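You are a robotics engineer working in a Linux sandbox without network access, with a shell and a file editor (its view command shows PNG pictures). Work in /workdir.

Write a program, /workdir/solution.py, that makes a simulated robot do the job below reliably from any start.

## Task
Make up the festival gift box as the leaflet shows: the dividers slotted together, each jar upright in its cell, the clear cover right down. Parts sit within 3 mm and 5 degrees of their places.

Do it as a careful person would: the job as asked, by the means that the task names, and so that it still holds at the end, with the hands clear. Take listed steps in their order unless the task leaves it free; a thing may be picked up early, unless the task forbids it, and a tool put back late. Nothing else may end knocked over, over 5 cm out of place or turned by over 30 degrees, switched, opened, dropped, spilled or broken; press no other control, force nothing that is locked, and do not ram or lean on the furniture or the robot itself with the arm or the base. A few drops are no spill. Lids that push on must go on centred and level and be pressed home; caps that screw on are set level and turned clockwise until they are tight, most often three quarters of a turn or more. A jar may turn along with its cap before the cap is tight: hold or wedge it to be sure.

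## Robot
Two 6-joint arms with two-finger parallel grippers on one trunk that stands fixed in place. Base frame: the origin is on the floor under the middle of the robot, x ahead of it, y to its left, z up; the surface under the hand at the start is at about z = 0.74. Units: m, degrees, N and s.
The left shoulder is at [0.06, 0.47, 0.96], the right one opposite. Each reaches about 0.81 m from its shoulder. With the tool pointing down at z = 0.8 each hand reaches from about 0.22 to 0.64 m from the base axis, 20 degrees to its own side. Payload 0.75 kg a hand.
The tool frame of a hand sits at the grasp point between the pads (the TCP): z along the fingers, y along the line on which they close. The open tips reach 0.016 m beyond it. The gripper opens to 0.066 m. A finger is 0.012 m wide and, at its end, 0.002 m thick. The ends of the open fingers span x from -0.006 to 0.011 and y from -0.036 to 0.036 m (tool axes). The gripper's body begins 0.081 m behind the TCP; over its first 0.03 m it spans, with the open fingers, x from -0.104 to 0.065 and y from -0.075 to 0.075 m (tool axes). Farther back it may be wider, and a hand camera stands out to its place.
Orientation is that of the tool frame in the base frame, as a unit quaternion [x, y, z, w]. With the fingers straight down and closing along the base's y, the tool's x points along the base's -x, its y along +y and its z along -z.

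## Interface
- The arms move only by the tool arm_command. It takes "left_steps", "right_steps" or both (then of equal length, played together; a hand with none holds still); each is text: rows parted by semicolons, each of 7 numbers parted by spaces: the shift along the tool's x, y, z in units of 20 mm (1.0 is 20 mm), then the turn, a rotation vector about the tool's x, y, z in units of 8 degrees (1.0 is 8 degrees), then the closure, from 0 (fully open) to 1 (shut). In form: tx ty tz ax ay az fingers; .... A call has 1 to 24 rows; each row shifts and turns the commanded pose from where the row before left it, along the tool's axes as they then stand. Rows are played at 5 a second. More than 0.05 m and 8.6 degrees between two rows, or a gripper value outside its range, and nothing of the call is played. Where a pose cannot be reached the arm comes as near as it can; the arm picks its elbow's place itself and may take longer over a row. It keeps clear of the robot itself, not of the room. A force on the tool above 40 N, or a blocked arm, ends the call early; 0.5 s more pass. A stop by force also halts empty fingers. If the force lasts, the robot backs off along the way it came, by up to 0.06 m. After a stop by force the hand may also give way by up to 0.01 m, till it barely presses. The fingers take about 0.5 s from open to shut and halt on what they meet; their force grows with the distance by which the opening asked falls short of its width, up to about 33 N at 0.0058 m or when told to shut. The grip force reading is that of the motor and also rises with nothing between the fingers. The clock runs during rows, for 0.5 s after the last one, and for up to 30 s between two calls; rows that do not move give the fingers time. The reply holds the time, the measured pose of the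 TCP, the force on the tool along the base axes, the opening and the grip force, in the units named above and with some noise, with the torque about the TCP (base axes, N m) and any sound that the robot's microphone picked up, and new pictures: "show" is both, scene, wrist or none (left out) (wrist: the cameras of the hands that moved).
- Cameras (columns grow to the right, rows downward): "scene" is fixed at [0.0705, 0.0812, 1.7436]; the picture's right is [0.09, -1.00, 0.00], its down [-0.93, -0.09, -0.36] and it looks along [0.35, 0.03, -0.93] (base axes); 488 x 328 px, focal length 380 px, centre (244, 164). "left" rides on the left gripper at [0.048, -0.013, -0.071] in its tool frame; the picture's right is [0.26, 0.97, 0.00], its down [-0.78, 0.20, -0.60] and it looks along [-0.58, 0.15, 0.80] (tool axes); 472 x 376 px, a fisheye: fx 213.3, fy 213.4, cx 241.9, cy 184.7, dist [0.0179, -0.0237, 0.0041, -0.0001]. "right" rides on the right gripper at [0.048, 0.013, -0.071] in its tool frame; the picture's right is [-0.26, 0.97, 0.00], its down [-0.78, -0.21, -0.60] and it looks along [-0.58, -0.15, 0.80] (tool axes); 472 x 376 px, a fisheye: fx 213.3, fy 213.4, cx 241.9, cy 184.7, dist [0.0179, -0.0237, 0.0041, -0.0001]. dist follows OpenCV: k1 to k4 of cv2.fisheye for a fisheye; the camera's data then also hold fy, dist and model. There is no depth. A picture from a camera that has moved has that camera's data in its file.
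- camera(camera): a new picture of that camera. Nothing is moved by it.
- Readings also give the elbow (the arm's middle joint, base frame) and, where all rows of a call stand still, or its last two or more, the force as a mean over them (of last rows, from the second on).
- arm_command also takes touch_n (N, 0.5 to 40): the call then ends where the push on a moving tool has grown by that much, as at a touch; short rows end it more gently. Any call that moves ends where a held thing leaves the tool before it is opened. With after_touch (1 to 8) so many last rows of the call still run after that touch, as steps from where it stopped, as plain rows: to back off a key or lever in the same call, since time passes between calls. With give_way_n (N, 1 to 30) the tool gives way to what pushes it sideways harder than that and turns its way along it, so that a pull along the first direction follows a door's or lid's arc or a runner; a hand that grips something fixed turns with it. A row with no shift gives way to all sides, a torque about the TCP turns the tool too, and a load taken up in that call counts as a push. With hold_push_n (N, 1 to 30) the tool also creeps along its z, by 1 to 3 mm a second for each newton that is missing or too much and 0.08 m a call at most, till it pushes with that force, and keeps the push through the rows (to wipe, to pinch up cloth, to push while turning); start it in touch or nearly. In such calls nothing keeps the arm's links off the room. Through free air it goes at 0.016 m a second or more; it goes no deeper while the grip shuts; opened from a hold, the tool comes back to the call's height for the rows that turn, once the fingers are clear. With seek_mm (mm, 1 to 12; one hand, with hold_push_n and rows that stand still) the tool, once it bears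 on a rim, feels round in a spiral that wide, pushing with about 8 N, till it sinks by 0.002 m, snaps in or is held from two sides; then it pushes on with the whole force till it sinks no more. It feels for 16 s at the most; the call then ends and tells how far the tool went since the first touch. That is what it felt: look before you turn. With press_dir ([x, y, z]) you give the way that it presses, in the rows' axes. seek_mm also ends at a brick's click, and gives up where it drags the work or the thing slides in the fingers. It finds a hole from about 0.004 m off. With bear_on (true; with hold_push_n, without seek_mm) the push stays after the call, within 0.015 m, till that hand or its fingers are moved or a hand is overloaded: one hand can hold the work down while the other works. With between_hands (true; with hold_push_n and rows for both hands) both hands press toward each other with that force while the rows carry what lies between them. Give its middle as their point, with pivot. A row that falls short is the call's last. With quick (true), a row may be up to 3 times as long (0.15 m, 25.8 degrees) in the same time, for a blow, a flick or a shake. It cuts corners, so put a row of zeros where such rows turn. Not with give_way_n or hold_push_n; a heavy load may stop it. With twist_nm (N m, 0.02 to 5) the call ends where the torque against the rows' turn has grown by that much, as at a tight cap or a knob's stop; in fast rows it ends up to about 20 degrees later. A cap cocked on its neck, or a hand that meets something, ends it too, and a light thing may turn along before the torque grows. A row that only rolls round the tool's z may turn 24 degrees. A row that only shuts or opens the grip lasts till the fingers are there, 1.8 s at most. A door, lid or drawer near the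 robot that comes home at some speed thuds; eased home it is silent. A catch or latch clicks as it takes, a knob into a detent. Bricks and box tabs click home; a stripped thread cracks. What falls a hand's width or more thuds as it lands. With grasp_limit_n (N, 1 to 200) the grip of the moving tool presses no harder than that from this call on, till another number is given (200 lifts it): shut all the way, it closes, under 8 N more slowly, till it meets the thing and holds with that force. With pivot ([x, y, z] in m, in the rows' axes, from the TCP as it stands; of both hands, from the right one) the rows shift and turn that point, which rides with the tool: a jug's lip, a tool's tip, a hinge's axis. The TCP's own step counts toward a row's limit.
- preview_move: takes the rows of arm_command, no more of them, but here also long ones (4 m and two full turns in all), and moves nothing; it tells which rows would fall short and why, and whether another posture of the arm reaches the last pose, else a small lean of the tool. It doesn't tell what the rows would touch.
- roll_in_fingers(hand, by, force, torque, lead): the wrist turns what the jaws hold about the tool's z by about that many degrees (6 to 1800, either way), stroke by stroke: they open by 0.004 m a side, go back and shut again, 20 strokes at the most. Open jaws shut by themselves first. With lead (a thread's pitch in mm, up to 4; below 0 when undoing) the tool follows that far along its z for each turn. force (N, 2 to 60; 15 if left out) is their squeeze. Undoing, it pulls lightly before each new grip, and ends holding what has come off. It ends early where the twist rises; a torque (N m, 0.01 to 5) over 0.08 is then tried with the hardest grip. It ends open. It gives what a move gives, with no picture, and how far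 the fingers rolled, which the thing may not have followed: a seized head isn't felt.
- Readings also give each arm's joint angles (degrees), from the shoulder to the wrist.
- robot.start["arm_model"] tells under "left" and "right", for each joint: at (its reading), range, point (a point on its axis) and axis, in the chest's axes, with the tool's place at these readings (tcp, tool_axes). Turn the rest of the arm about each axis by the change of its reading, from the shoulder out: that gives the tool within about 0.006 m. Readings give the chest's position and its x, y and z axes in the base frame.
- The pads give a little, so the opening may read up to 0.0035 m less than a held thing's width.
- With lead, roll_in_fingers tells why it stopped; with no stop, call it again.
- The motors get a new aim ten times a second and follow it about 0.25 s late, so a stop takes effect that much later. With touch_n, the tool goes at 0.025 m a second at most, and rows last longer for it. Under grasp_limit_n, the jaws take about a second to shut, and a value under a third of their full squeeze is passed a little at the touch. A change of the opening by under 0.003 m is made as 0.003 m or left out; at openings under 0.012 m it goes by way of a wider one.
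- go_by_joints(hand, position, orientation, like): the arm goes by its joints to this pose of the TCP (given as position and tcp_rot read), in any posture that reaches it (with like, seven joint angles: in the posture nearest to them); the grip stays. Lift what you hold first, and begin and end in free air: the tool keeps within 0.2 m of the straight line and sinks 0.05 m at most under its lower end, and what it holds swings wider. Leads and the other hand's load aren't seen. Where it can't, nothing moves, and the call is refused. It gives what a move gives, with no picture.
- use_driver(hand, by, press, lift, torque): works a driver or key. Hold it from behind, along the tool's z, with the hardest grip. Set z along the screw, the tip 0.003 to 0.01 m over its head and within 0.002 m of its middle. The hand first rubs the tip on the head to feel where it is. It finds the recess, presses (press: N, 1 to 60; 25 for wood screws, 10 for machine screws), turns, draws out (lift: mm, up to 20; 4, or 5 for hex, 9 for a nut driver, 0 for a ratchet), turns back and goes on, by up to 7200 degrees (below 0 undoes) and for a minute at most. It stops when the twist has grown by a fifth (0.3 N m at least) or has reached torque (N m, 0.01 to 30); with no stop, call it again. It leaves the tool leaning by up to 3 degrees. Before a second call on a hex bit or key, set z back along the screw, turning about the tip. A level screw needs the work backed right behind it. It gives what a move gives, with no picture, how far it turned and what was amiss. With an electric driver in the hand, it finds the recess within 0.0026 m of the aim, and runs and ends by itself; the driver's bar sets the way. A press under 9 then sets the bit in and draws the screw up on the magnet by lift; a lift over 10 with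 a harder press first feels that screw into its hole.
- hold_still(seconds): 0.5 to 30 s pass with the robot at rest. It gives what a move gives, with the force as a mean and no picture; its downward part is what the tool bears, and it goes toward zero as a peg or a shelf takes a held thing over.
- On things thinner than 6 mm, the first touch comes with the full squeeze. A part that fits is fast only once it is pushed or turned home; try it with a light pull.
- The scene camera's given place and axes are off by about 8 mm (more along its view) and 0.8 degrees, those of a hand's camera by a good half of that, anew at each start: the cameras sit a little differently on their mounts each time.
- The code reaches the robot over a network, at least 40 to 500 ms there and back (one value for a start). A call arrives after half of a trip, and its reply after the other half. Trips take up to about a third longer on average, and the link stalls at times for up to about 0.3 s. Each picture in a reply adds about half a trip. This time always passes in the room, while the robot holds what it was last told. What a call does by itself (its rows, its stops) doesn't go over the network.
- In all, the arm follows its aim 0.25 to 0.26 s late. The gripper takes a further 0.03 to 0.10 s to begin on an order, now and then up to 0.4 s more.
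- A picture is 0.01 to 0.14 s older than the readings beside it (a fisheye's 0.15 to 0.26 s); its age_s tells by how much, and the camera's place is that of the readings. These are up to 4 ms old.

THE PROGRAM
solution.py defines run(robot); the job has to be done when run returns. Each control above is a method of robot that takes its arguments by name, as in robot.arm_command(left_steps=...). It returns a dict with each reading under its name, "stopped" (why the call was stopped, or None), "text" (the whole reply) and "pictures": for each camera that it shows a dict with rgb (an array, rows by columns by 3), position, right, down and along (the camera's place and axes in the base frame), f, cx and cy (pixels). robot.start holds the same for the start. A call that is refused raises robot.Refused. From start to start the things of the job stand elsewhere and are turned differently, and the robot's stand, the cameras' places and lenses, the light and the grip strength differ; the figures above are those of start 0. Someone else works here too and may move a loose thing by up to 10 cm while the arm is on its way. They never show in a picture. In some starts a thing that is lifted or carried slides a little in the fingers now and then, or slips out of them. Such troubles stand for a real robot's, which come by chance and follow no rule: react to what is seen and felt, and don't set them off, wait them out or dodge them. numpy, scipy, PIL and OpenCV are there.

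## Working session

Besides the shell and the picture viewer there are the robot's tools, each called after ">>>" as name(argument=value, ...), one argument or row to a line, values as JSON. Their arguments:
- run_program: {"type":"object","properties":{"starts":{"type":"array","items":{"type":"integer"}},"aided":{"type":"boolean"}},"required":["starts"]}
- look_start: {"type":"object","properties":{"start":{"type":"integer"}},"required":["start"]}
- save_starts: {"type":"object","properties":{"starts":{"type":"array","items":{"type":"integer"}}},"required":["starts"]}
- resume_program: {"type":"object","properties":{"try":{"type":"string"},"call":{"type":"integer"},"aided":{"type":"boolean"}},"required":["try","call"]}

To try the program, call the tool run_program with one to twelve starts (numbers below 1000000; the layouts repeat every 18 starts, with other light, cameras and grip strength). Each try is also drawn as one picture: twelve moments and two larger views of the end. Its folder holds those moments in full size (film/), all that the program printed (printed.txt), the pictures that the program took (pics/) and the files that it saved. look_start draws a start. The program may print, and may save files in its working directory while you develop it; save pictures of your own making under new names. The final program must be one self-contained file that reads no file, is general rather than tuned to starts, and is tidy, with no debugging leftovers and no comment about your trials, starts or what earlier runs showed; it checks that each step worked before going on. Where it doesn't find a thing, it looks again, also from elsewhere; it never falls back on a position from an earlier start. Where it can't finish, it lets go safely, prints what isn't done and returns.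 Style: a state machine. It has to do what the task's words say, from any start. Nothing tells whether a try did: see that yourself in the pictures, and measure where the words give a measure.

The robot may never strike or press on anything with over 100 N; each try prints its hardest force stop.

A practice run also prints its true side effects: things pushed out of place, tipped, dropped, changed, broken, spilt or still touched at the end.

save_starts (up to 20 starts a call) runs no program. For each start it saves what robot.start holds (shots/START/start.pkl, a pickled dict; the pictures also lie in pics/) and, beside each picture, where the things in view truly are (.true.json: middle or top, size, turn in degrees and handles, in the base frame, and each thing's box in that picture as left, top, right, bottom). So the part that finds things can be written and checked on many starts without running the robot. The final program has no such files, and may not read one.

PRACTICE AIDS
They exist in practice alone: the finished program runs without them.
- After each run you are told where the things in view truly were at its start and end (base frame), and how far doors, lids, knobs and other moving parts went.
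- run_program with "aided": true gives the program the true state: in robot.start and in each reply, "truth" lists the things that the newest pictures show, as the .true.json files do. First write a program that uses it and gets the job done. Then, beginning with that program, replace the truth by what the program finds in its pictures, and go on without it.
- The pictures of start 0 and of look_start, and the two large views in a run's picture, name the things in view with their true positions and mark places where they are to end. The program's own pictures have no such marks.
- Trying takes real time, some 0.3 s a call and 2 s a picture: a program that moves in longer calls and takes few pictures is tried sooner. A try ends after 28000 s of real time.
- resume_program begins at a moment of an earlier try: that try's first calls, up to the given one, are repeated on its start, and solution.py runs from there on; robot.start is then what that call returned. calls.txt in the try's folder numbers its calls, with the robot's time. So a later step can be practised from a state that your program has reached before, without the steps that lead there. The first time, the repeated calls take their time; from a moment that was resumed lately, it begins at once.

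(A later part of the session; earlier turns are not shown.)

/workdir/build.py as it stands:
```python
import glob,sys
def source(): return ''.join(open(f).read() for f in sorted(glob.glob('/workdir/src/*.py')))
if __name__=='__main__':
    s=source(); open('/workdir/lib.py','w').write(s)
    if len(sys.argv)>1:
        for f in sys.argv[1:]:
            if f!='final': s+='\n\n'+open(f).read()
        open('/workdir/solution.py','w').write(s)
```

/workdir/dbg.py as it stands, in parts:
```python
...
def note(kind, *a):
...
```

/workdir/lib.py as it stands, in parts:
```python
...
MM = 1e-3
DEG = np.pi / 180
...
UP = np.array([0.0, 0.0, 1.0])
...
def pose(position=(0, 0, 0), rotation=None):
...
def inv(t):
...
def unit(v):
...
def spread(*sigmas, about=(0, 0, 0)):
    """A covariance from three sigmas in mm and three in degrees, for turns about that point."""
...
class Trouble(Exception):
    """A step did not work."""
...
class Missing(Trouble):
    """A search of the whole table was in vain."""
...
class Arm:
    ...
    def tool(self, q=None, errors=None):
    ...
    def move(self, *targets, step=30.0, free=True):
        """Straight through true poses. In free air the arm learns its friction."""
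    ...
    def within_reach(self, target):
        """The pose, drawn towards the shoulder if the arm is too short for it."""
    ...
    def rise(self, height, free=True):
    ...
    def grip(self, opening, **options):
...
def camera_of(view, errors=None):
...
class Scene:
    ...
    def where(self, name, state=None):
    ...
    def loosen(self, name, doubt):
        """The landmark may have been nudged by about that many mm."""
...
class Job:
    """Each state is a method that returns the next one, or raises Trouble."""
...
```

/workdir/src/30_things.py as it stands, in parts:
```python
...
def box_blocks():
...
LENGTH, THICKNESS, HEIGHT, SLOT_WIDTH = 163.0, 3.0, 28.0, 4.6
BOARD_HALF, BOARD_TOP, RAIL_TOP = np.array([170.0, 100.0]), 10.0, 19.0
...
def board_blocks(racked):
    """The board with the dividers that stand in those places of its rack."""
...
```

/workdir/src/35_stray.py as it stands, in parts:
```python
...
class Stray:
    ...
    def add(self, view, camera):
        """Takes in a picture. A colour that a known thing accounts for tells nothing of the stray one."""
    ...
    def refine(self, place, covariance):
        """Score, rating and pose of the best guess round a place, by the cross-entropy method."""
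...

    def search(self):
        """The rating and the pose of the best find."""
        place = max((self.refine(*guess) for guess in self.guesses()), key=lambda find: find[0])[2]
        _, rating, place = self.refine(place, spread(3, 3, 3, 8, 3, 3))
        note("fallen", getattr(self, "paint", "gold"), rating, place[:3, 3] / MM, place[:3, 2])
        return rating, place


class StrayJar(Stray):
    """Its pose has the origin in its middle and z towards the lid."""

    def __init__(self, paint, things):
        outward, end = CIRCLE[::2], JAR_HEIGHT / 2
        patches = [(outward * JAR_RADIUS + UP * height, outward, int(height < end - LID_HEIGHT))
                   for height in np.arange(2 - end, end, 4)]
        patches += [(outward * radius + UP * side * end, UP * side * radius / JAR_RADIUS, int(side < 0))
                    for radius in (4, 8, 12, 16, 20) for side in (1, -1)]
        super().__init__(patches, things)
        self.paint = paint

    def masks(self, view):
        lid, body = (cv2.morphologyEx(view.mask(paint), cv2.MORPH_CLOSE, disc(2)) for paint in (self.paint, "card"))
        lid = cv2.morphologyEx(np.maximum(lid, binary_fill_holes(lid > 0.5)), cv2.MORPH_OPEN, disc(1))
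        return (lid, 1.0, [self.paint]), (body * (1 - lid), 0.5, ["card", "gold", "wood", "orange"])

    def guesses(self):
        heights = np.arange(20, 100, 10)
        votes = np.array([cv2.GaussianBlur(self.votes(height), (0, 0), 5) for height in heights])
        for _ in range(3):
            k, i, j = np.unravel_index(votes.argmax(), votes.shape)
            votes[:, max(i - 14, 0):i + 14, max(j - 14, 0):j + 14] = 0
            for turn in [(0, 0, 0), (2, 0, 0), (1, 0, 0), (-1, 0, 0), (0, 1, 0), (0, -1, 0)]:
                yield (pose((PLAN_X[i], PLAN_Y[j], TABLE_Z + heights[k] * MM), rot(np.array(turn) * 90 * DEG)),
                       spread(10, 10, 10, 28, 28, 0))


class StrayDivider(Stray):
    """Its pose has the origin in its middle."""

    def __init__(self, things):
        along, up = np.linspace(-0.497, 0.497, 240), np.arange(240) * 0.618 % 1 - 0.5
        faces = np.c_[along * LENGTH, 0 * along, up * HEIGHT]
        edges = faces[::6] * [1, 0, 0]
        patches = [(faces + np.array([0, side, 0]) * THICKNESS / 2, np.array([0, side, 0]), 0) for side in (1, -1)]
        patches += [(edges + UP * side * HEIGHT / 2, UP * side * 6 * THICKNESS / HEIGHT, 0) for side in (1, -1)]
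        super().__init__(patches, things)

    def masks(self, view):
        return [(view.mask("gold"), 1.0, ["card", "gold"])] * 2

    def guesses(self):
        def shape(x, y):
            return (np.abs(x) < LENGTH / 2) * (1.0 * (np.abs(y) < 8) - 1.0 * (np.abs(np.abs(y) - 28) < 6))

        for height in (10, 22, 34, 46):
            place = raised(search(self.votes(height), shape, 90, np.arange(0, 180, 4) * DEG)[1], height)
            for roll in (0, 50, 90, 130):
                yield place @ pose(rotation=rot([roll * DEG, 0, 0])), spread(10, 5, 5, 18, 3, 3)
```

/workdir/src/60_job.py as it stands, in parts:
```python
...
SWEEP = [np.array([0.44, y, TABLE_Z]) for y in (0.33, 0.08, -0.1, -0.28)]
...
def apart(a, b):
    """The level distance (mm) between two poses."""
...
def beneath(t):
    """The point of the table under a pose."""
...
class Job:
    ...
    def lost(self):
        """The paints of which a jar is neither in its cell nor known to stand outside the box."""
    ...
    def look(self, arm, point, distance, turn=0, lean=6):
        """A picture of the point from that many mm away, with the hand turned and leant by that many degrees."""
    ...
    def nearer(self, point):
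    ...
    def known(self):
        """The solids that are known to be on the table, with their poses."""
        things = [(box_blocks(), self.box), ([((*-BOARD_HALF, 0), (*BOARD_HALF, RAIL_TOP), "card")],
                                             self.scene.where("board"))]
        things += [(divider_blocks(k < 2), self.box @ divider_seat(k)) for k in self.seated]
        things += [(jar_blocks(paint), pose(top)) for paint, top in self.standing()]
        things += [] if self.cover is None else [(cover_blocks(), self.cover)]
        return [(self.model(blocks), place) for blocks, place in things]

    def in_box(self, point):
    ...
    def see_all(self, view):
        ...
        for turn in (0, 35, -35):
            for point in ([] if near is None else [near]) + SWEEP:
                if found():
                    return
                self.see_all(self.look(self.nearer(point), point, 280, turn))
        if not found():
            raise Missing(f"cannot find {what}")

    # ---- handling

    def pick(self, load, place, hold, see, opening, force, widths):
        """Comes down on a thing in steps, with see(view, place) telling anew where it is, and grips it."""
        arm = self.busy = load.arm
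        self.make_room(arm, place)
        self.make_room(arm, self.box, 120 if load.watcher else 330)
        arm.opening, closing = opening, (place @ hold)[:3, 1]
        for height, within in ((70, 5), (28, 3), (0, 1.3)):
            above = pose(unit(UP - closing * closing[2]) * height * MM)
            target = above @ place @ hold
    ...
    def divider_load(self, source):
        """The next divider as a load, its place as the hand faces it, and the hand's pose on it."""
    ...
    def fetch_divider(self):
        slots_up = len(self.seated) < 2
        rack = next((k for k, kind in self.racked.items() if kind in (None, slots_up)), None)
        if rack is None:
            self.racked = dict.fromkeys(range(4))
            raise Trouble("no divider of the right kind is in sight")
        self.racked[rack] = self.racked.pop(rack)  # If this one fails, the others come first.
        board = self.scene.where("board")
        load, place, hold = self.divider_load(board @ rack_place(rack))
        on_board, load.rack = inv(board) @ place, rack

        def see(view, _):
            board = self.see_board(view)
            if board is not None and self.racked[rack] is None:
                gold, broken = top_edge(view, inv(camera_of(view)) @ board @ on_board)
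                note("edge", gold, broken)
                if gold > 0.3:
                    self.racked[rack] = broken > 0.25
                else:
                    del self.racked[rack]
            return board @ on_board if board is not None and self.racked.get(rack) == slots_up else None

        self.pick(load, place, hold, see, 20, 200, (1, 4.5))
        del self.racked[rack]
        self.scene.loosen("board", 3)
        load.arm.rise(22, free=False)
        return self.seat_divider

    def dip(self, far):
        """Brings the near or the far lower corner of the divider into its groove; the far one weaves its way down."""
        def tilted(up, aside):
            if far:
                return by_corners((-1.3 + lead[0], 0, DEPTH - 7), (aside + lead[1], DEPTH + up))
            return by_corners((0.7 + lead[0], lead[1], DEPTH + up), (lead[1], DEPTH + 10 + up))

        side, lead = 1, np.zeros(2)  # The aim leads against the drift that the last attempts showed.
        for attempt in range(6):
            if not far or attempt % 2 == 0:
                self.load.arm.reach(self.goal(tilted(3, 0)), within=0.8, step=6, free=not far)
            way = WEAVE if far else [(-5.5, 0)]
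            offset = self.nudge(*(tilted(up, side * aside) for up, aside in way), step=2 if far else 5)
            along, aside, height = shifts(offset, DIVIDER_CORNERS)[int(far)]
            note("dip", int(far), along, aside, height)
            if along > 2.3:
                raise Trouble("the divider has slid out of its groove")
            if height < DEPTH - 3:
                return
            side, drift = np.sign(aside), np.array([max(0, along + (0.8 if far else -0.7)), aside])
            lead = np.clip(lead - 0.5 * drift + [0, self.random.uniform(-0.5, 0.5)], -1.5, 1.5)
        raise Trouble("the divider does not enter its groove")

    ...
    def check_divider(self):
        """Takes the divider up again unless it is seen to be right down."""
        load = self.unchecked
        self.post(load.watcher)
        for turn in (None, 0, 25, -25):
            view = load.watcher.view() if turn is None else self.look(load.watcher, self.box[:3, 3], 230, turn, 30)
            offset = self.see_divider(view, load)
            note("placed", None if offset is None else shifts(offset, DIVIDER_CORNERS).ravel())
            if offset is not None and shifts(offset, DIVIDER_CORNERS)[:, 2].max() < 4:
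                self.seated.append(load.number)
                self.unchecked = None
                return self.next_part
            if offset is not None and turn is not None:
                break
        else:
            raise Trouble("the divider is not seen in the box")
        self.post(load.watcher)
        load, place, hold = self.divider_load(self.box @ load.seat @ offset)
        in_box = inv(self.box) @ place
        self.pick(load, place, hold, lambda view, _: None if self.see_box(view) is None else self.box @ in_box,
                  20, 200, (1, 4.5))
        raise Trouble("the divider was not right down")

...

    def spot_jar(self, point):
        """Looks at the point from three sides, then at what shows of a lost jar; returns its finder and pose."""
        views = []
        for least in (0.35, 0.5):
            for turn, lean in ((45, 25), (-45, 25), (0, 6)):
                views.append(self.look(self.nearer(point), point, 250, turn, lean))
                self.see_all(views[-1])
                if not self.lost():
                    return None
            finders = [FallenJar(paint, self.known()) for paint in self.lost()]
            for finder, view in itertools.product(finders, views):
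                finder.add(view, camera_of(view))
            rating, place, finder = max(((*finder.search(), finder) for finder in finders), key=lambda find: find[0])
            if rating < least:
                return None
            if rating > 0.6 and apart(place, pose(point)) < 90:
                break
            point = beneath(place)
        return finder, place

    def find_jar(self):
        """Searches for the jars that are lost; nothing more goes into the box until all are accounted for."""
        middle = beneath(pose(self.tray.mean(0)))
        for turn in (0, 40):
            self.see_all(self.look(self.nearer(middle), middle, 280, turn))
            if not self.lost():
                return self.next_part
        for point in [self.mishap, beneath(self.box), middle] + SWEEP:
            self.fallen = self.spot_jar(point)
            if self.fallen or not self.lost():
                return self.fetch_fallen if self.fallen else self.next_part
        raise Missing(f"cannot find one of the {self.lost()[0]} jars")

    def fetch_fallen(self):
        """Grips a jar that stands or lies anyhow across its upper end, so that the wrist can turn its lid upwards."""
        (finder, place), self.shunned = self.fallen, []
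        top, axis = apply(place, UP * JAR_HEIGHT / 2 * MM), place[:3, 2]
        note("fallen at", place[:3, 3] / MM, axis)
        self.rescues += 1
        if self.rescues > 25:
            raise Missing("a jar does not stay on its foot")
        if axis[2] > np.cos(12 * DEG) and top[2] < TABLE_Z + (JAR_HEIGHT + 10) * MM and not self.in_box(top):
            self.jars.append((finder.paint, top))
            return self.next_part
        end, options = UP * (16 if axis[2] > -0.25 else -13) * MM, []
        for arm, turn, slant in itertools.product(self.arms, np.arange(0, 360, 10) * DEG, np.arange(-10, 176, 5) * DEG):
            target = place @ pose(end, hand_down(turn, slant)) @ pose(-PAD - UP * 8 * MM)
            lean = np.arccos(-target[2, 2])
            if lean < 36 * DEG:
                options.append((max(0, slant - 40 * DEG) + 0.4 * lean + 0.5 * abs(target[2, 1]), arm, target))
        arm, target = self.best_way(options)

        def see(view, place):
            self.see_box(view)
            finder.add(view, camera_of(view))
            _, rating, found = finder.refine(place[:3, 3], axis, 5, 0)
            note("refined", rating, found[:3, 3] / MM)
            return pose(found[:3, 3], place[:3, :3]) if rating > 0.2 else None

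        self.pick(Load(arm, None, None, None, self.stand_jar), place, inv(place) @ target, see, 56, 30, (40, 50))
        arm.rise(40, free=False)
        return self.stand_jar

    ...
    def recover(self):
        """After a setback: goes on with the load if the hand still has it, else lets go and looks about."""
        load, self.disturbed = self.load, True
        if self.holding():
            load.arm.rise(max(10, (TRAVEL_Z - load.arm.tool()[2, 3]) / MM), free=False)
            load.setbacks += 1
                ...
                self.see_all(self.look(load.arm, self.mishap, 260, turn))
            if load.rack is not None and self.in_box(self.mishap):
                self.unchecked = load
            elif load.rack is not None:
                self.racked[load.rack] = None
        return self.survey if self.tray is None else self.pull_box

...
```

```bash
cd /workdir; cat src/20_view.py; ls; ls src; cat fd.py lg.py d4.sh
```

```text
# ---------------------------------------------------------------- pictures

# Hue (degrees, in log chromaticity against the table's colour), its half width, and the saturation range.
PAINTS = {
    "red": (11, 17, 0.22, 9.0),
    "pink": (33, 14, 0.25, 0.9),
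    "orange": (-33, 14, 0.40, 9.0),
    "wood": (-60, 24, 0.16, 9.0),
    "gold": (-82, 14, 0.42, 9.0),
    "card": (-63, 34, 0.28, 9.0),
    "blue": (122, 24, 0.28, 9.0),
}


def disc(radius):
    return cv2.getStructuringElement(cv2.MORPH_ELLIPSE, (2 * radius + 1, 2 * radius + 1))


class View:
    """One picture with its lens and soft colour masks."""

    def __init__(self, picture, white=None):
        self.rgb = picture["rgb"].astype(np.float32)
        self.height, self.width = self.rgb.shape[:2]
        self.focal = np.array([picture["f"], picture.get("fy", picture["f"])])
        self.centre = np.array([picture["cx"], picture["cy"]]) - 0.5
        self.dist = picture.get("dist")
        u, _, vt = np.linalg.svd(np.array([picture["right"], picture["down"], picture["along"]]).T)
        self.read_pose = pose(picture["position"], u @ vt)
        self.soft = cv2.GaussianBlur(self.rgb, (0, 0), 0.6)
        self.white = self.table_colour() if white is None else white
        log = np.log((self.soft + 4) / (self.white + 4))
        a, b = log[..., 0] - log[..., 1], log[..., 2] - log[..., 1]
        self.hue, self.saturation = np.degrees(np.arctan2(b, a)), np.hypot(a, b)
        self.value = (self.soft / self.white).max(-1)
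        self.paleness = (self.soft / self.white).min(-1).astype(np.float32)
        self.yellowness = (-a - b).astype(np.float32)
        self.masks = {}
        self.open = self.unhidden()

    def pixels(self, points):
        """Camera-frame points to pixels."""
        if self.dist is None:
            return points[..., :2] / np.maximum(points[..., 2:], 1e-3) * self.focal + self.centre
        r = np.maximum(np.hypot(points[..., 0], points[..., 1]), 1e-9)
        theta = np.minimum(np.arctan2(r, points[..., 2]), 1.6)
        return points[..., :2] * (theta * self.stretch(theta) / r)[..., None] * self.focal + self.centre

    def rays(self, pixels):
        m = (np.asarray(pixels, float) - self.centre) / self.focal
        if self.dist is None:
            return unit(np.concatenate([m, np.ones_like(m[..., :1])], -1))
        theta = radius = np.maximum(np.linalg.norm(m, axis=-1), 1e-9)
        for _ in range(6):
            theta = radius / self.stretch(theta)
        return np.concatenate([m * (np.sin(theta) / radius)[..., None], np.cos(theta)[..., None]], -1)

    def stretch(self, theta):
        k, t2 = self.dist, theta * theta
        return 1 + t2 * (k[0] + t2 * (k[1] + t2 * (k[2] + t2 * k[3])))

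    def grid(self):
        return np.stack(np.meshgrid(np.arange(self.width), np.arange(self.height)), -1)

    def table_colour(self):
        """The commonest bright, nearly grey colour where the table should be."""
        rays = self.rays(self.grid()[::3, ::3]) @ self.read_pose[:3, :3].T
        eye = self.read_pose[:3, 3]
        spots = eye + rays * ((TABLE_Z - eye[2]) / np.minimum(rays[..., 2], -1e-3))[..., None]
        colours = self.soft[::3, ::3][(np.abs(spots[..., 0] - 0.47) < 0.17) & (np.abs(spots[..., 1]) < 0.55)]
        colours = colours[np.ptp(colours, axis=1) < 0.3 * colours[:, 1]]
        colours = colours[colours[:, 1] > 0.65 * np.percentile(colours[:, 1], 90)]
        return np.median(colours, axis=0)

    def unhidden(self):
        """1 where the picture shows the room, 0 on the black fingers and outside the lens' circle."""
        if self.dist is None:
            return np.ones(self.rgb.shape[:2], np.float32)
        grid = self.grid()
        dark = (self.value < 0.42) & (self.saturation < 0.3) | (self.value < 0.06)
        dark &= grid[..., 1] > 95
        dark = cv2.morphologyEx(dark.astype(np.uint8), cv2.MORPH_OPEN, np.ones((3, 3), np.uint8))
        outside = np.linalg.norm(grid - np.array([self.width, self.height]) / 2, axis=-1) > 0.478 * self.width
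        return (1 - np.maximum(dark, outside)).astype(np.float32)

    def mask(self, paint):
        if paint not in self.masks:
            hue, spread, low, high = PAINTS[paint]
            mask = (ramp(np.abs(wrap(self.hue - hue, 360)), spread + 4, spread - 4)
                    * ramp(self.saturation, 0.7 * low, 1.3 * low)
                    * (self.saturation < high) * (self.value > 0.06)).astype(np.float32)
            if paint == "red":
                # The gold band round the box counts as box.
                closed = cv2.morphologyEx(mask, cv2.MORPH_CLOSE, disc(9))
                mask = np.maximum(mask, closed * ramp(self.saturation, 0.2, 0.3)).astype(np.float32)
            self.masks[paint] = mask
        return self.masks[paint]

    @staticmethod
    def sample(image, pixels):
        """Bilinear samples; zero outside the picture."""
        count = pixels.size // 2
        padded = np.zeros((max(1, -(-count // 1024)) * 1024, 2), np.float32)
        padded[:count] = pixels.reshape(-1, 2)
        out = cv2.remap(image, padded.reshape(-1, 1024, 2), None, cv2.INTER_LINEAR)
        return out.reshape((-1,) + image.shape[2:])[:count].reshape(pixels.shape[:-1] + image.shape[2:])

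    def across(self, points, tangents):
        """Pixels of camera-frame points, and the picture's normals to their tangents."""
        at = self.pixels(points)
        along = unit(self.pixels(points + 1e-4 * tangents) - at)
        return at, np.c_[-along[:, 1], along[:, 0]]

    def profiles(self, image, at, normals, offsets):
        along = np.c_[normals[:, 1], -normals[:, 0]][:, None]
        line = at[:, None] + offsets[None, :, None] * normals[:, None]
        return sum(self.sample(image, line + k * along) for k in (-1, 0, 1)) / 3


# ---------------------------------------------------------------- fitting models to edges

def best_peaks(strength, merit, offsets, reach):
    """For each profile the sub-pixel offset of its best peak, and whether it has one."""
    peak = np.zeros(strength.shape, bool)
    peak[:, 1:-1] = (strength[:, 1:-1] >= strength[:, :-2]) & (strength[:, 1:-1] > strength[:, 2:])
    score = peak * merit * (np.abs(offsets) <= reach) * np.exp(-0.5 * (offsets / (0.7 * reach)) ** 2)
    rows, k = np.arange(len(score)), np.clip(score.argmax(1), 1, len(offsets) - 2)
    a, b, c = strength[rows, k - 1], strength[rows, k], strength[rows, k + 1]
    step = offsets[1] - offsets[0]
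    return offsets[k] + step / 2 * (a - c) / np.minimum(a - 2 * b + c, -1e-6), score[rows, k] > 0


def find_steps(view, at, normals, reach, suits, clear=True):
    """Looks along the normals for colour steps. suits(sides) rates each place, where sides(image) gives
    the image's values just before and just behind it."""
    offsets = np.arange(-np.ceil(reach) - 3, np.ceil(reach) + 3.1, 0.5)
    colour = view.profiles(view.rgb, at, normals, offsets)
    slope = np.linalg.norm(colour[:, 2:] - colour[:, :-2], axis=-1)
    slope = (slope[:, 2:-4] + 2 * slope[:, 3:-3] + slope[:, 4:-2]) / 4

    def sides(image):
        values = view.profiles(image, at, normals, offsets)
        return values[:, :-8], values[:, 8:]

    merit = np.sqrt(slope) * (slope > 3.5) * suits(sides)
    if clear:
        merit *= np.minimum(*sides(view.open)) > 0.7
    return best_peaks(slope, merit, offsets[4:-4], reach)


def find_lines(view, image, at, normals, reach, half_width, least):
    """Looks along the normals for thin bright lines of the image."""
    gap = int(round(2 * half_width))
    offsets = np.arange(-np.ceil(reach) - 1 - gap / 2, np.ceil(reach) + 1.1 + gap / 2, 0.5)
    values = view.profiles(image, at, normals, offsets)
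    middle, before, behind = values[:, gap:-gap], values[:, :-2 * gap], values[:, 2 * gap:]
    height = middle - np.maximum(before, behind)
    seen = view.profiles(view.open, at, normals, offsets)
    merit = np.sqrt(np.maximum(height, 0)) * (height > least)
    merit *= np.minimum(seen[:, :-2 * gap], seen[:, 2 * gap:]) > 0.7
    return best_peaks(2 * middle - before - behind, merit, offsets[gap:-gap], reach)


class Matches:
    """Model points with the picture's edges that were found for them."""

    def __init__(self, view, points, at, normals, found, weights=1.0):
        shifts, good = found
        self.expected = int((view.sample(view.open, at) > 0.9).sum())
        self.points, self.normals = points[good], normals[good]
        self.targets = at[good] + shifts[good, None] * normals[good]
        self.weights = (weights * np.ones(len(points)))[good]

    def __add__(self, other):
        for name in ("points", "normals", "targets", "weights"):
            setattr(self, name, np.concatenate([getattr(self, name), getattr(other, name)]))
        self.expected += other.expected
        return self

    def keep(self, which):
        self.expected *= which.mean() if len(which) else 1
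        for name in ("points", "normals", "targets", "weights"):
            setattr(self, name, getattr(self, name)[which])
        return self

    def residuals(self, view, t):
        return ((view.pixels(apply(t, self.points)) - self.targets) * self.normals).sum(1)


class Fit:
    """A model's pose in the camera's frame, refined from a guess with a covariance.

    Corrections are shifts and turns in the model's own frame. `info` is what the picture alone tells."""

    def __init__(self, view, model, guess, covariance, reaches, start=None):
        prior = np.linalg.inv(covariance)
        self.six = np.zeros(6) if start is None else np.array(start, float)
        for reach in reaches:
            matches = model.match(view, guess @ to_pose(self.six), reach)
            scale = max(0.35, reach / 5)
            for _ in range(4):
                error = matches.residuals(view, guess @ to_pose(self.six))
                slopes = np.stack([matches.residuals(view, guess @ to_pose(self.six + step)) - error
                                   for step in np.eye(6) * 1e-6], 1) / 1e-6
                weights = matches.weights / (1 + (error / scale) ** 2) / (2.5 * scale) ** 2
                self.info = slopes.T @ (slopes * weights[:, None])
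                self.pull = self.info @ self.six - slopes.T @ (weights * error)
                self.six = np.linalg.solve(self.info + prior, self.pull)
        self.pose = guess @ to_pose(self.six)
        self.matches = matches
        self.errors = matches.residuals(view, self.pose)
        self.support = float(np.exp(-0.5 * (self.errors / 0.7) ** 2).sum())
        self.share = self.support / max(matches.expected, 1)
        self.surprise = float(self.six @ prior @ self.six)


def best_fit(view, model, guess, covariance, reaches, tries=1):
    """The best supported of several fits that begin at different places around the guess."""
    spread = np.linalg.cholesky(covariance)
    starts = np.random.RandomState(0).randn(tries, 6) @ spread.T * 0.8
    starts[0] = 0
    fits = [Fit(view, model, guess, covariance, reaches, start) for start in starts]
    return max(fits, key=lambda fit: fit.support - fit.surprise)


def spread(*sigmas, about=(0, 0, 0)):
    """A covariance from three sigmas in mm and three in degrees, for turns about that point."""
    lever = np.eye(6)
    lever[:3, 3:] = np.cross(about, np.eye(3)).T
    return lever @ np.diag((np.array(sigmas, float) * np.repeat([MM, DEG], 3)) ** 2) @ lever.T


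class Solid:
    """Blocks (low corner, high corner in mm, paint) whose visible edges are fitted to pictures.

    Blocks without paint only hide things."""

    def __init__(self, blocks, spacing=4.0):
        corners = np.array([block[:2] for block in blocks], float)
        self.low, self.high = corners.min(1) * MM, corners.max(1) * MM
        self.paints = np.array([block[2] for block in blocks] + [""])
        samples = []
        for low, high, paint in zip(self.low, self.high, self.paints):
            for axis in range(3 if paint else 0):
                count = int(np.ceil((high[axis] - low[axis]) / MM / spacing))
                count = count if count > 2 else count + 1
                for a in (low, high):
                    for b in (low, high):
                        row = np.zeros((count, 4))
                        row[:, axis] = np.linspace(low[axis], high[axis], count + 2)[1:-1]
                        row[:, (axis + 1) % 3], row[:, (axis + 2) % 3] = a[(axis + 1) % 3], b[(axis + 2) % 3]
                        row[:, 3] = axis
                        samples.append(row)
        samples = np.unique(np.vstack(samples).round(6), axis=0)
        self.points, self.tangents = samples[:, :3], np.eye(3)[samples[:, 3].astype(int)]

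    def cast(self, eye, rays):
        """Distance, paint and face axis of the first block that each ray meets."""
        inverse = (1 / np.where(np.abs(rays) < 1e-9, 1e-9, rays)).astype(np.float32).T[:, :, None]
        a = (self.low - eye).astype(np.float32).T[:, None] * inverse
        b = (self.high - eye).astype(np.float32).T[:, None] * inverse
        enter = np.minimum(a, b)
        first = enter.max(0)
        first[(first > np.maximum(a, b).min(0)) | (first < 0)] = 9
        rows, block = np.arange(len(rays)), first.argmin(1)
        distance = first[rows, block]
        return distance, np.where(distance < 9, block, -1), enter[:, rows, block].argmax(0)

    def match(self, view, t, reach):
        every = slice(None, None, 2 if reach > 4 else 1)
        points, tangents = self.points[every], self.tangents[every]
        at, normals = view.across(apply(t, points), tangents @ t[:3, :3].T)
        eye = inv(t)[:3, 3]
        distance = np.linalg.norm(points - eye, axis=1)
        keep = (np.abs(at - view.centre) < view.centre + reach).all(1)
        keep[keep] = self.cast(eye, unit(points[keep] - eye))[0] > distance[keep] - 0.3 * MM
        points, at, normals, distance = points[keep], at[keep], normals[keep], distance[keep]
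        (da, ba, fa), (db, bb, fb) = (self.cast(eye, view.rays(at + k * normals) @ t[:3, :3]) for k in (-1.2, 1.2))
        pa, pb = self.paints[ba], self.paints[bb]
        outline = pa != pb
        top_a = (fa == 2) & ((fb != 2) | (da < db - 8 * MM))
        top_b = (fb == 2) & ((fa != 2) | (db < da - 8 * MM))
        keep = outline | (top_a ^ top_b) & (pa != "") & (reach <= 8)
        keep &= np.minimum(da, db) > distance - 6 * MM
        keep &= ~((ba >= 0) & (pa == "") & (da < db)) & ~((bb >= 0) & (pb == "") & (db < da))
        front = np.where(pa == "", pb, np.where(pb == "", pa, np.where(da < db, pa, pb)))
        sign = np.where(outline, np.where(front == pa, 1, -1), np.where(top_a, 1, -1))[keep, None]
        weights = np.where(points[:, 2] > self.low[:, 2].min() + 7 * MM, 1.0, np.where(outline, 0.6, 0.15))[keep]
        outline, front = outline[keep, None], front[keep]

        def suits(sides):
            light_a, light_b = sides(view.value)
            merit = np.zeros(light_a.shape, np.float32)
            for paint in set(front):
                a, b = sides(view.mask(paint))
                rating = np.where(outline, ramp(sign * (a - b), 0.2, 0.7),
                                  (sign * (light_a - light_b) > 0.02) * ramp(np.minimum(a, b), 0.2, 0.6))
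                merit += rating * (front == paint)[:, None]
            return merit

        found = find_steps(view, at[keep], normals[keep], reach, suits)
        return Matches(view, points[keep], at[keep], normals[keep], found, weights)


class Screened:
    """A model of which only those points count that a solid (with its pose in the camera's frame) leaves in view."""

    def __init__(self, model, solid, place):
        self.model, self.solid, self.back = model, solid, inv(place)

    def match(self, view, t, reach):
        matches = self.model.match(view, t, reach)
        rays = apply(self.back @ t, matches.points) - UP * 2 * MM - self.back[:3, 3]
        return matches.keep(self.solid.cast(self.back[:3, 3], unit(rays))[0] > np.linalg.norm(rays, axis=1) - MM)
a1.py
base0.py
build.py
c1.py
crop.py
d1.py
d2.py
d3.py
d4.sh
dbg.py
dv.py
e1.py
f1.py
fd.py
fj.py
fj2.py
fj3.pkl
fj3.py
fj4.py
fl.py
g1.pkl
g1.py
g2.pkl
g2.py
g3.py
g4.py
k1.py
k2.py
k3.py
k4.py
kin.py
lg.py
lib.py
log.txt
m1.py
mont.py
only_div.py
ov.py
pics
pv.py
runs
sheet.py
shots
skip.py
solution.py
src
src_before_fallen
start0
t1.py
t2.py
t3.py
t4.py
t5.py
test_ddrop.py
test_drop.py
test_putback.py
v
vis0.py
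z1.py
10_geometry.py
20_view.py
25_plan.py
30_things.py
35_stray.py
40_arm.py
50_scene.py
60_job.py
import sys,re,os,ast
from dv import *
def cases(run):
    R=rec(run); by={}
    for r in R: by[r['call']]=r
    calls=sorted(by); out=[]
    for l in open(f'runs/{run}/log.txt'):
        m=re.match(r'(\d+) \d+ DDROP (\d)',l)
        if not m: continue
        c,n=int(m[1]),int(m[2]); cs=[x for x in calls if x<=c][-3:]; old=[r for r in R if r['call']<=c]
        def last(kind):
            for r in old[::-1]:
                if r['model'].startswith(kind) and r['share']>0.5: return r['camera']@r['pose']
        board=last('Solid:wood'); T=[t for t in by[cs[-1]]['truth'] if 'card' in t['name']]
        tb=[t for r in old for t in r['truth'] or [] if 'board' in t['name']][-1]; shift=board[:3,3]*[1,1,0]-np.r_[tb['centre'][:2],0]
        things=[(Solid(box_blocks()),last('Packed')),(Solid([((*-BOARD_HALF,0),(*BOARD_HALF,BOARD_TOP),'wood')]+board_blocks(range(n+1,4))[1:]),board),(Solid(cover_blocks()),last('Cover'))]
        out.append((run,n,[by[x] for x in cs],things,[(np.array(t['centre'])+shift,t['yaw'],t['tilt']) for t in T]))
    return out
def one(case):
    run,n,rs,things,T=case; F=StrayDivider(things); t0=time.time()
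    for r in rs: F.add(view_of(run,r),r['camera'])
    rating,p=F.search(); k=np.argmin([np.linalg.norm(p[:3,3]-t[0]) for t in T]); t=T[k]
    print(run,n,'which',k,'rating %.2f'%rating,'err',(p[:3,3]-t[0])/MM,'yaw %.1f'%np.degrees(wrap(yaw_of(p)-t[1]*DEG,np.pi)),'tilt %.0f true %d'%(np.degrees(np.arccos(abs(p[2,2]))),min(t[2],180-t[2])),'pitch %.1f'%np.degrees(p[2,0]),'%.1fs'%(time.time()-t0),flush=True)
if __name__=='__main__':
    from multiprocessing import Pool
    C=[c for run in sorted(glob.glob('runs/029_*')) for c in cases(os.path.basename(run))]
    with Pool(2) as p: p.map(one,C)
import sys,re
# lg.py run from to [pattern]
run,a,b=sys.argv[1],int(sys.argv[2]),int(sys.argv[3]); pat=sys.argv[4] if len(sys.argv)>4 else '.'
for l in open(f'/workdir/runs/{run}/log.txt'):
    w=l.split()
    if w and w[0].isdigit() and a<=int(w[0])<=b and re.search(pat,l): print(re.sub(r'\[ +','[',re.sub(' +',' ',l.rstrip())).replace(' ]',']')[:135])
for r in runs/$1_start*; do echo -n $r; grep " dip \| slide \|TROUBLE\| divider \|placed" $r/log.txt | awk '{ if ($3=="dip"||$3=="slide") printf "%s%s(%.1f,%.1f,%.1f) ", substr($3,1,1),$4,$5,$6,$7; else if ($3=="divider") printf "\n  [%s %s]: ",$1,$4; else if ($3=="TROUBLE") printf "TROUBLE(%s %s) ", $7,$8; }'; echo; done
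```

```bash
cd /workdir; python3 - <<'EOF'
import re
p='src/60_job.py'; s=open(p).read()
def rep(a,b,n=1):
    global s
    assert s.count(a)==n,(a,s.count(a))
    s=s.replace(a,b)

rep('''        things = [(box_blocks(), self.box), ([((*-BOARD_HALF, 0), (*BOARD_HALF, RAIL_TOP), "card")],
                                             self.scene.where("board"))]
''','''        board = [((*-BOARD_HALF, BOARD_TOP), (*BOARD_HALF, RAIL_TOP), "wood")] + board_blocks(self.racked)
        things = [(box_blocks(), self.box), (board, self.scene.where("board"))]
''')

# move spot to the seeing section
a=s.index('    def spot_jar(self, point):'); b=s.index('    def find_jar(self):')
s=s[:a]+s[b:]
rep('''    # ---- handling

''','''    def spot(self, point, finders):
        """Looks at the point from three sides, then at what shows of a fallen thing; returns its finder and pose."""
        views = []
        for least in (0.6, 0.8):
            for turn, lean in ((45, 25), (-45, 25), (0, 6)):
                views.append(self.look(self.nearer(point), point, 250, turn, lean))
                self.see_all(views[-1])
                if not finders():
                    return None
            rating, place, finder = max(((*each.search(views), each) for each in finders()), key=lambda find: find[0])
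            if rating < least * finder.SURE:
                return None
            if rating > finder.SURE and apart(place, pose(point)) < 90:
                break
            point = beneath(place)
        self.rescues += 1
        if self.rescues > 25:
            raise Missing("things keep falling")
        return finder, place

    # ---- handling

''')
rep('''            self.fallen = self.spot_jar(point)
''','''            self.fallen = self.spot(point, lambda: [StrayJar(paint, self.known()) for paint in self.lost()])
''')
rep('''        self.rescues += 1
        if self.rescues > 25:
            raise Missing("a jar does not stay on its foot")
''','')
rep('''            finder.add(view, camera_of(view))
            _, rating, found = finder.refine(place[:3, 3], axis, 5, 0)
''','''            finder.add(view, camera_of(view))
            _, rating, found = finder.refine(place, spread(5, 5, 5, 0, 0, 0))
''')
rep('''        if rack is None:
            self.racked = dict.fromkeys(range(4))
            raise Trouble("no divider of the right kind is in sight")
''','''        if rack is None:
            return self.find_divider
''')
rep('''    def dip(self, far):
''','''    def find_divider(self):
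        """Searches for a divider that is out of its place, and takes it up by its top edge."""
        for point in [self.mishap, beneath(self.scene.where("board")), beneath(self.box)] + SWEEP:
            found = self.spot(point, lambda: [StrayDivider(self.known())])
            if found:
                break
        else:
            self.racked = dict.fromkeys(range(4))
            raise Missing("cannot find a divider")
        finder, middle = found
        note("fallen at", middle[:3, 3] / MM, middle[:3, 2])
        if abs(middle[2, 2]) < np.cos(40 * DEG):
            raise Missing("a divider has fallen flat")
        down = pose(-UP * HEIGHT / 2 * MM)
        along = middle[:3, 0]
        across = unit(np.cross(UP, along))
        upright = pose(middle[:3, 3], np.c_[along, across, np.cross(along, across)])
        load, place, hold = self.divider_load(upright @ down)

        def see(view, place):
            finder.add(view, camera_of(view))
            _, rating, found = finder.refine(place @ inv(down), spread(3, 2, 1.5, 0, 1, 1))
            note("refined", rating, found[:3, 3] / MM)
            return found @ down if rating > 0.2 else None

        self.pick(load, place, hold, see, 24, 200, (1, 4.5))
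        self.scene.loosen("board", 3)
        load.arm.rise(22, free=False)
        return self.seat_divider

    def dip(self, far):
''')
rep('''        else:
            raise Trouble("the divider is not seen in the box")
''','''        else:
            self.unchecked, self.mishap = None, beneath(self.box)
            return self.find_divider
''')
rep('''            if load.rack is not None and self.in_box(self.mishap):
                self.unchecked = load
            elif load.rack is not None:
                self.racked[load.rack] = None
''','''            if load.watcher:
                self.unchecked = load
                return self.check_divider if self.in_box(self.mishap) else self.find_divider
''')
open(p,'w').write(s)

p='src/35_stray.py'; s=open(p).read()
rep('''    def search(self):
        """The rating and the pose of the best find."""
''','''    def search(self, views):
        """The rating and the pose of the best find in these pictures."""
        for view in views:
            self.add(view, camera_of(view))
''')
rep('''    """Its pose has the origin in its middle and z towards the lid."""
''','''    """Its pose has the origin in its middle and z towards the lid."""

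    SURE = 0.6
''')
rep('''    """Its pose has the origin in its middle."""
''','''    """Its pose has the origin in its middle."""

    SURE = 0.45
''')
open(p,'w').write(s)
EOF
grep -n "unchecked" src/60_job.py
```

```text
116:        self.unchecked = None  # the divider or cover that was let go at the box and is not yet seen to be down
526:            return self.check_divider if self.unchecked else self.fetch_divider
527:        if self.unchecked or self.covered:
640:        self.unchecked = self.load
656:        load = self.unchecked
664:                self.unchecked = None
669:            self.unchecked, self.mishap = None, beneath(self.box)
866:        self.unchecked = self.load
871:        load, cover = self.unchecked, None
882:                    self.covered, self.unchecked = True, None
884:        self.cover, self.unchecked = cover, None
935:                self.unchecked = load
```

```bash
cd /workdir; python3 - <<'EOF'
p='src/60_job.py'; s=open(p).read()
def rep(a,b,n=1):
    global s
    assert s.count(a)==n,(a,s.count(a))
    s=s.replace(a,b)
rep('''                self.unchecked = load
                return self.check_divider if self.in_box(self.mishap) else self.find_divider
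''','''                self.unchecked = load if self.in_box(self.mishap) else None
                return self.check_divider if self.unchecked else self.find_divider
''')
rep("self.pick(load, place, hold, see, 24, 200, (1, 4.5))","self.pick(load, place, hold, see, 30, 200, (1, 4.5))")
open(p,'w').write(s)
EOF
cat > test_ddrop2.py <<'EOF'
DONE = set()
_seatd = Job.seat_divider
def seat_divider(s):
    load = s.load; arm = load.arm; n = load.number
    if n in DONE: return _seatd(s)
    DONE.add(n)
    rng = np.random.RandomState(int(abs(s.start['left_ft_force'][0] * 1000 + s.box[0, 3] * 1e5)) + n)
    place = arm.tool() @ load.held
    t = pose(place[:3, 0] * rng.uniform(-0.02, 0.02) + UP * (rng.uniform(-0.012, 0.0) if n < 3 else rng.uniform(0, 0.04))) @ arm.tool()
    arm.move(arm.within_reach(t)); arm.grip(8); s.arms[0].robot.hold_still(seconds=1.0)
    v = arm.view()
    note('DDROP', n, [(t['centre'], t['yaw'], t['tilt']) for t in v.truth if 'card' in t['name']])
    arm.grip(0); raise Trouble('test drop')
Job.seat_divider = seat_divider
Job.fetch_jar = lambda s: s.finish
EOF
cat only_div.py; python3 build.py dbg.py test_ddrop2.py; python3 -m pyflakes lib.py 2>&1 | grep -v "note\|xyy" | head
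```

```text
Job.fetch_jar = lambda s: None
Job.undone = lambda s: [] if len(s.seated) == 4 else ["dividers"]
python3.13: No module named pyflakes
```

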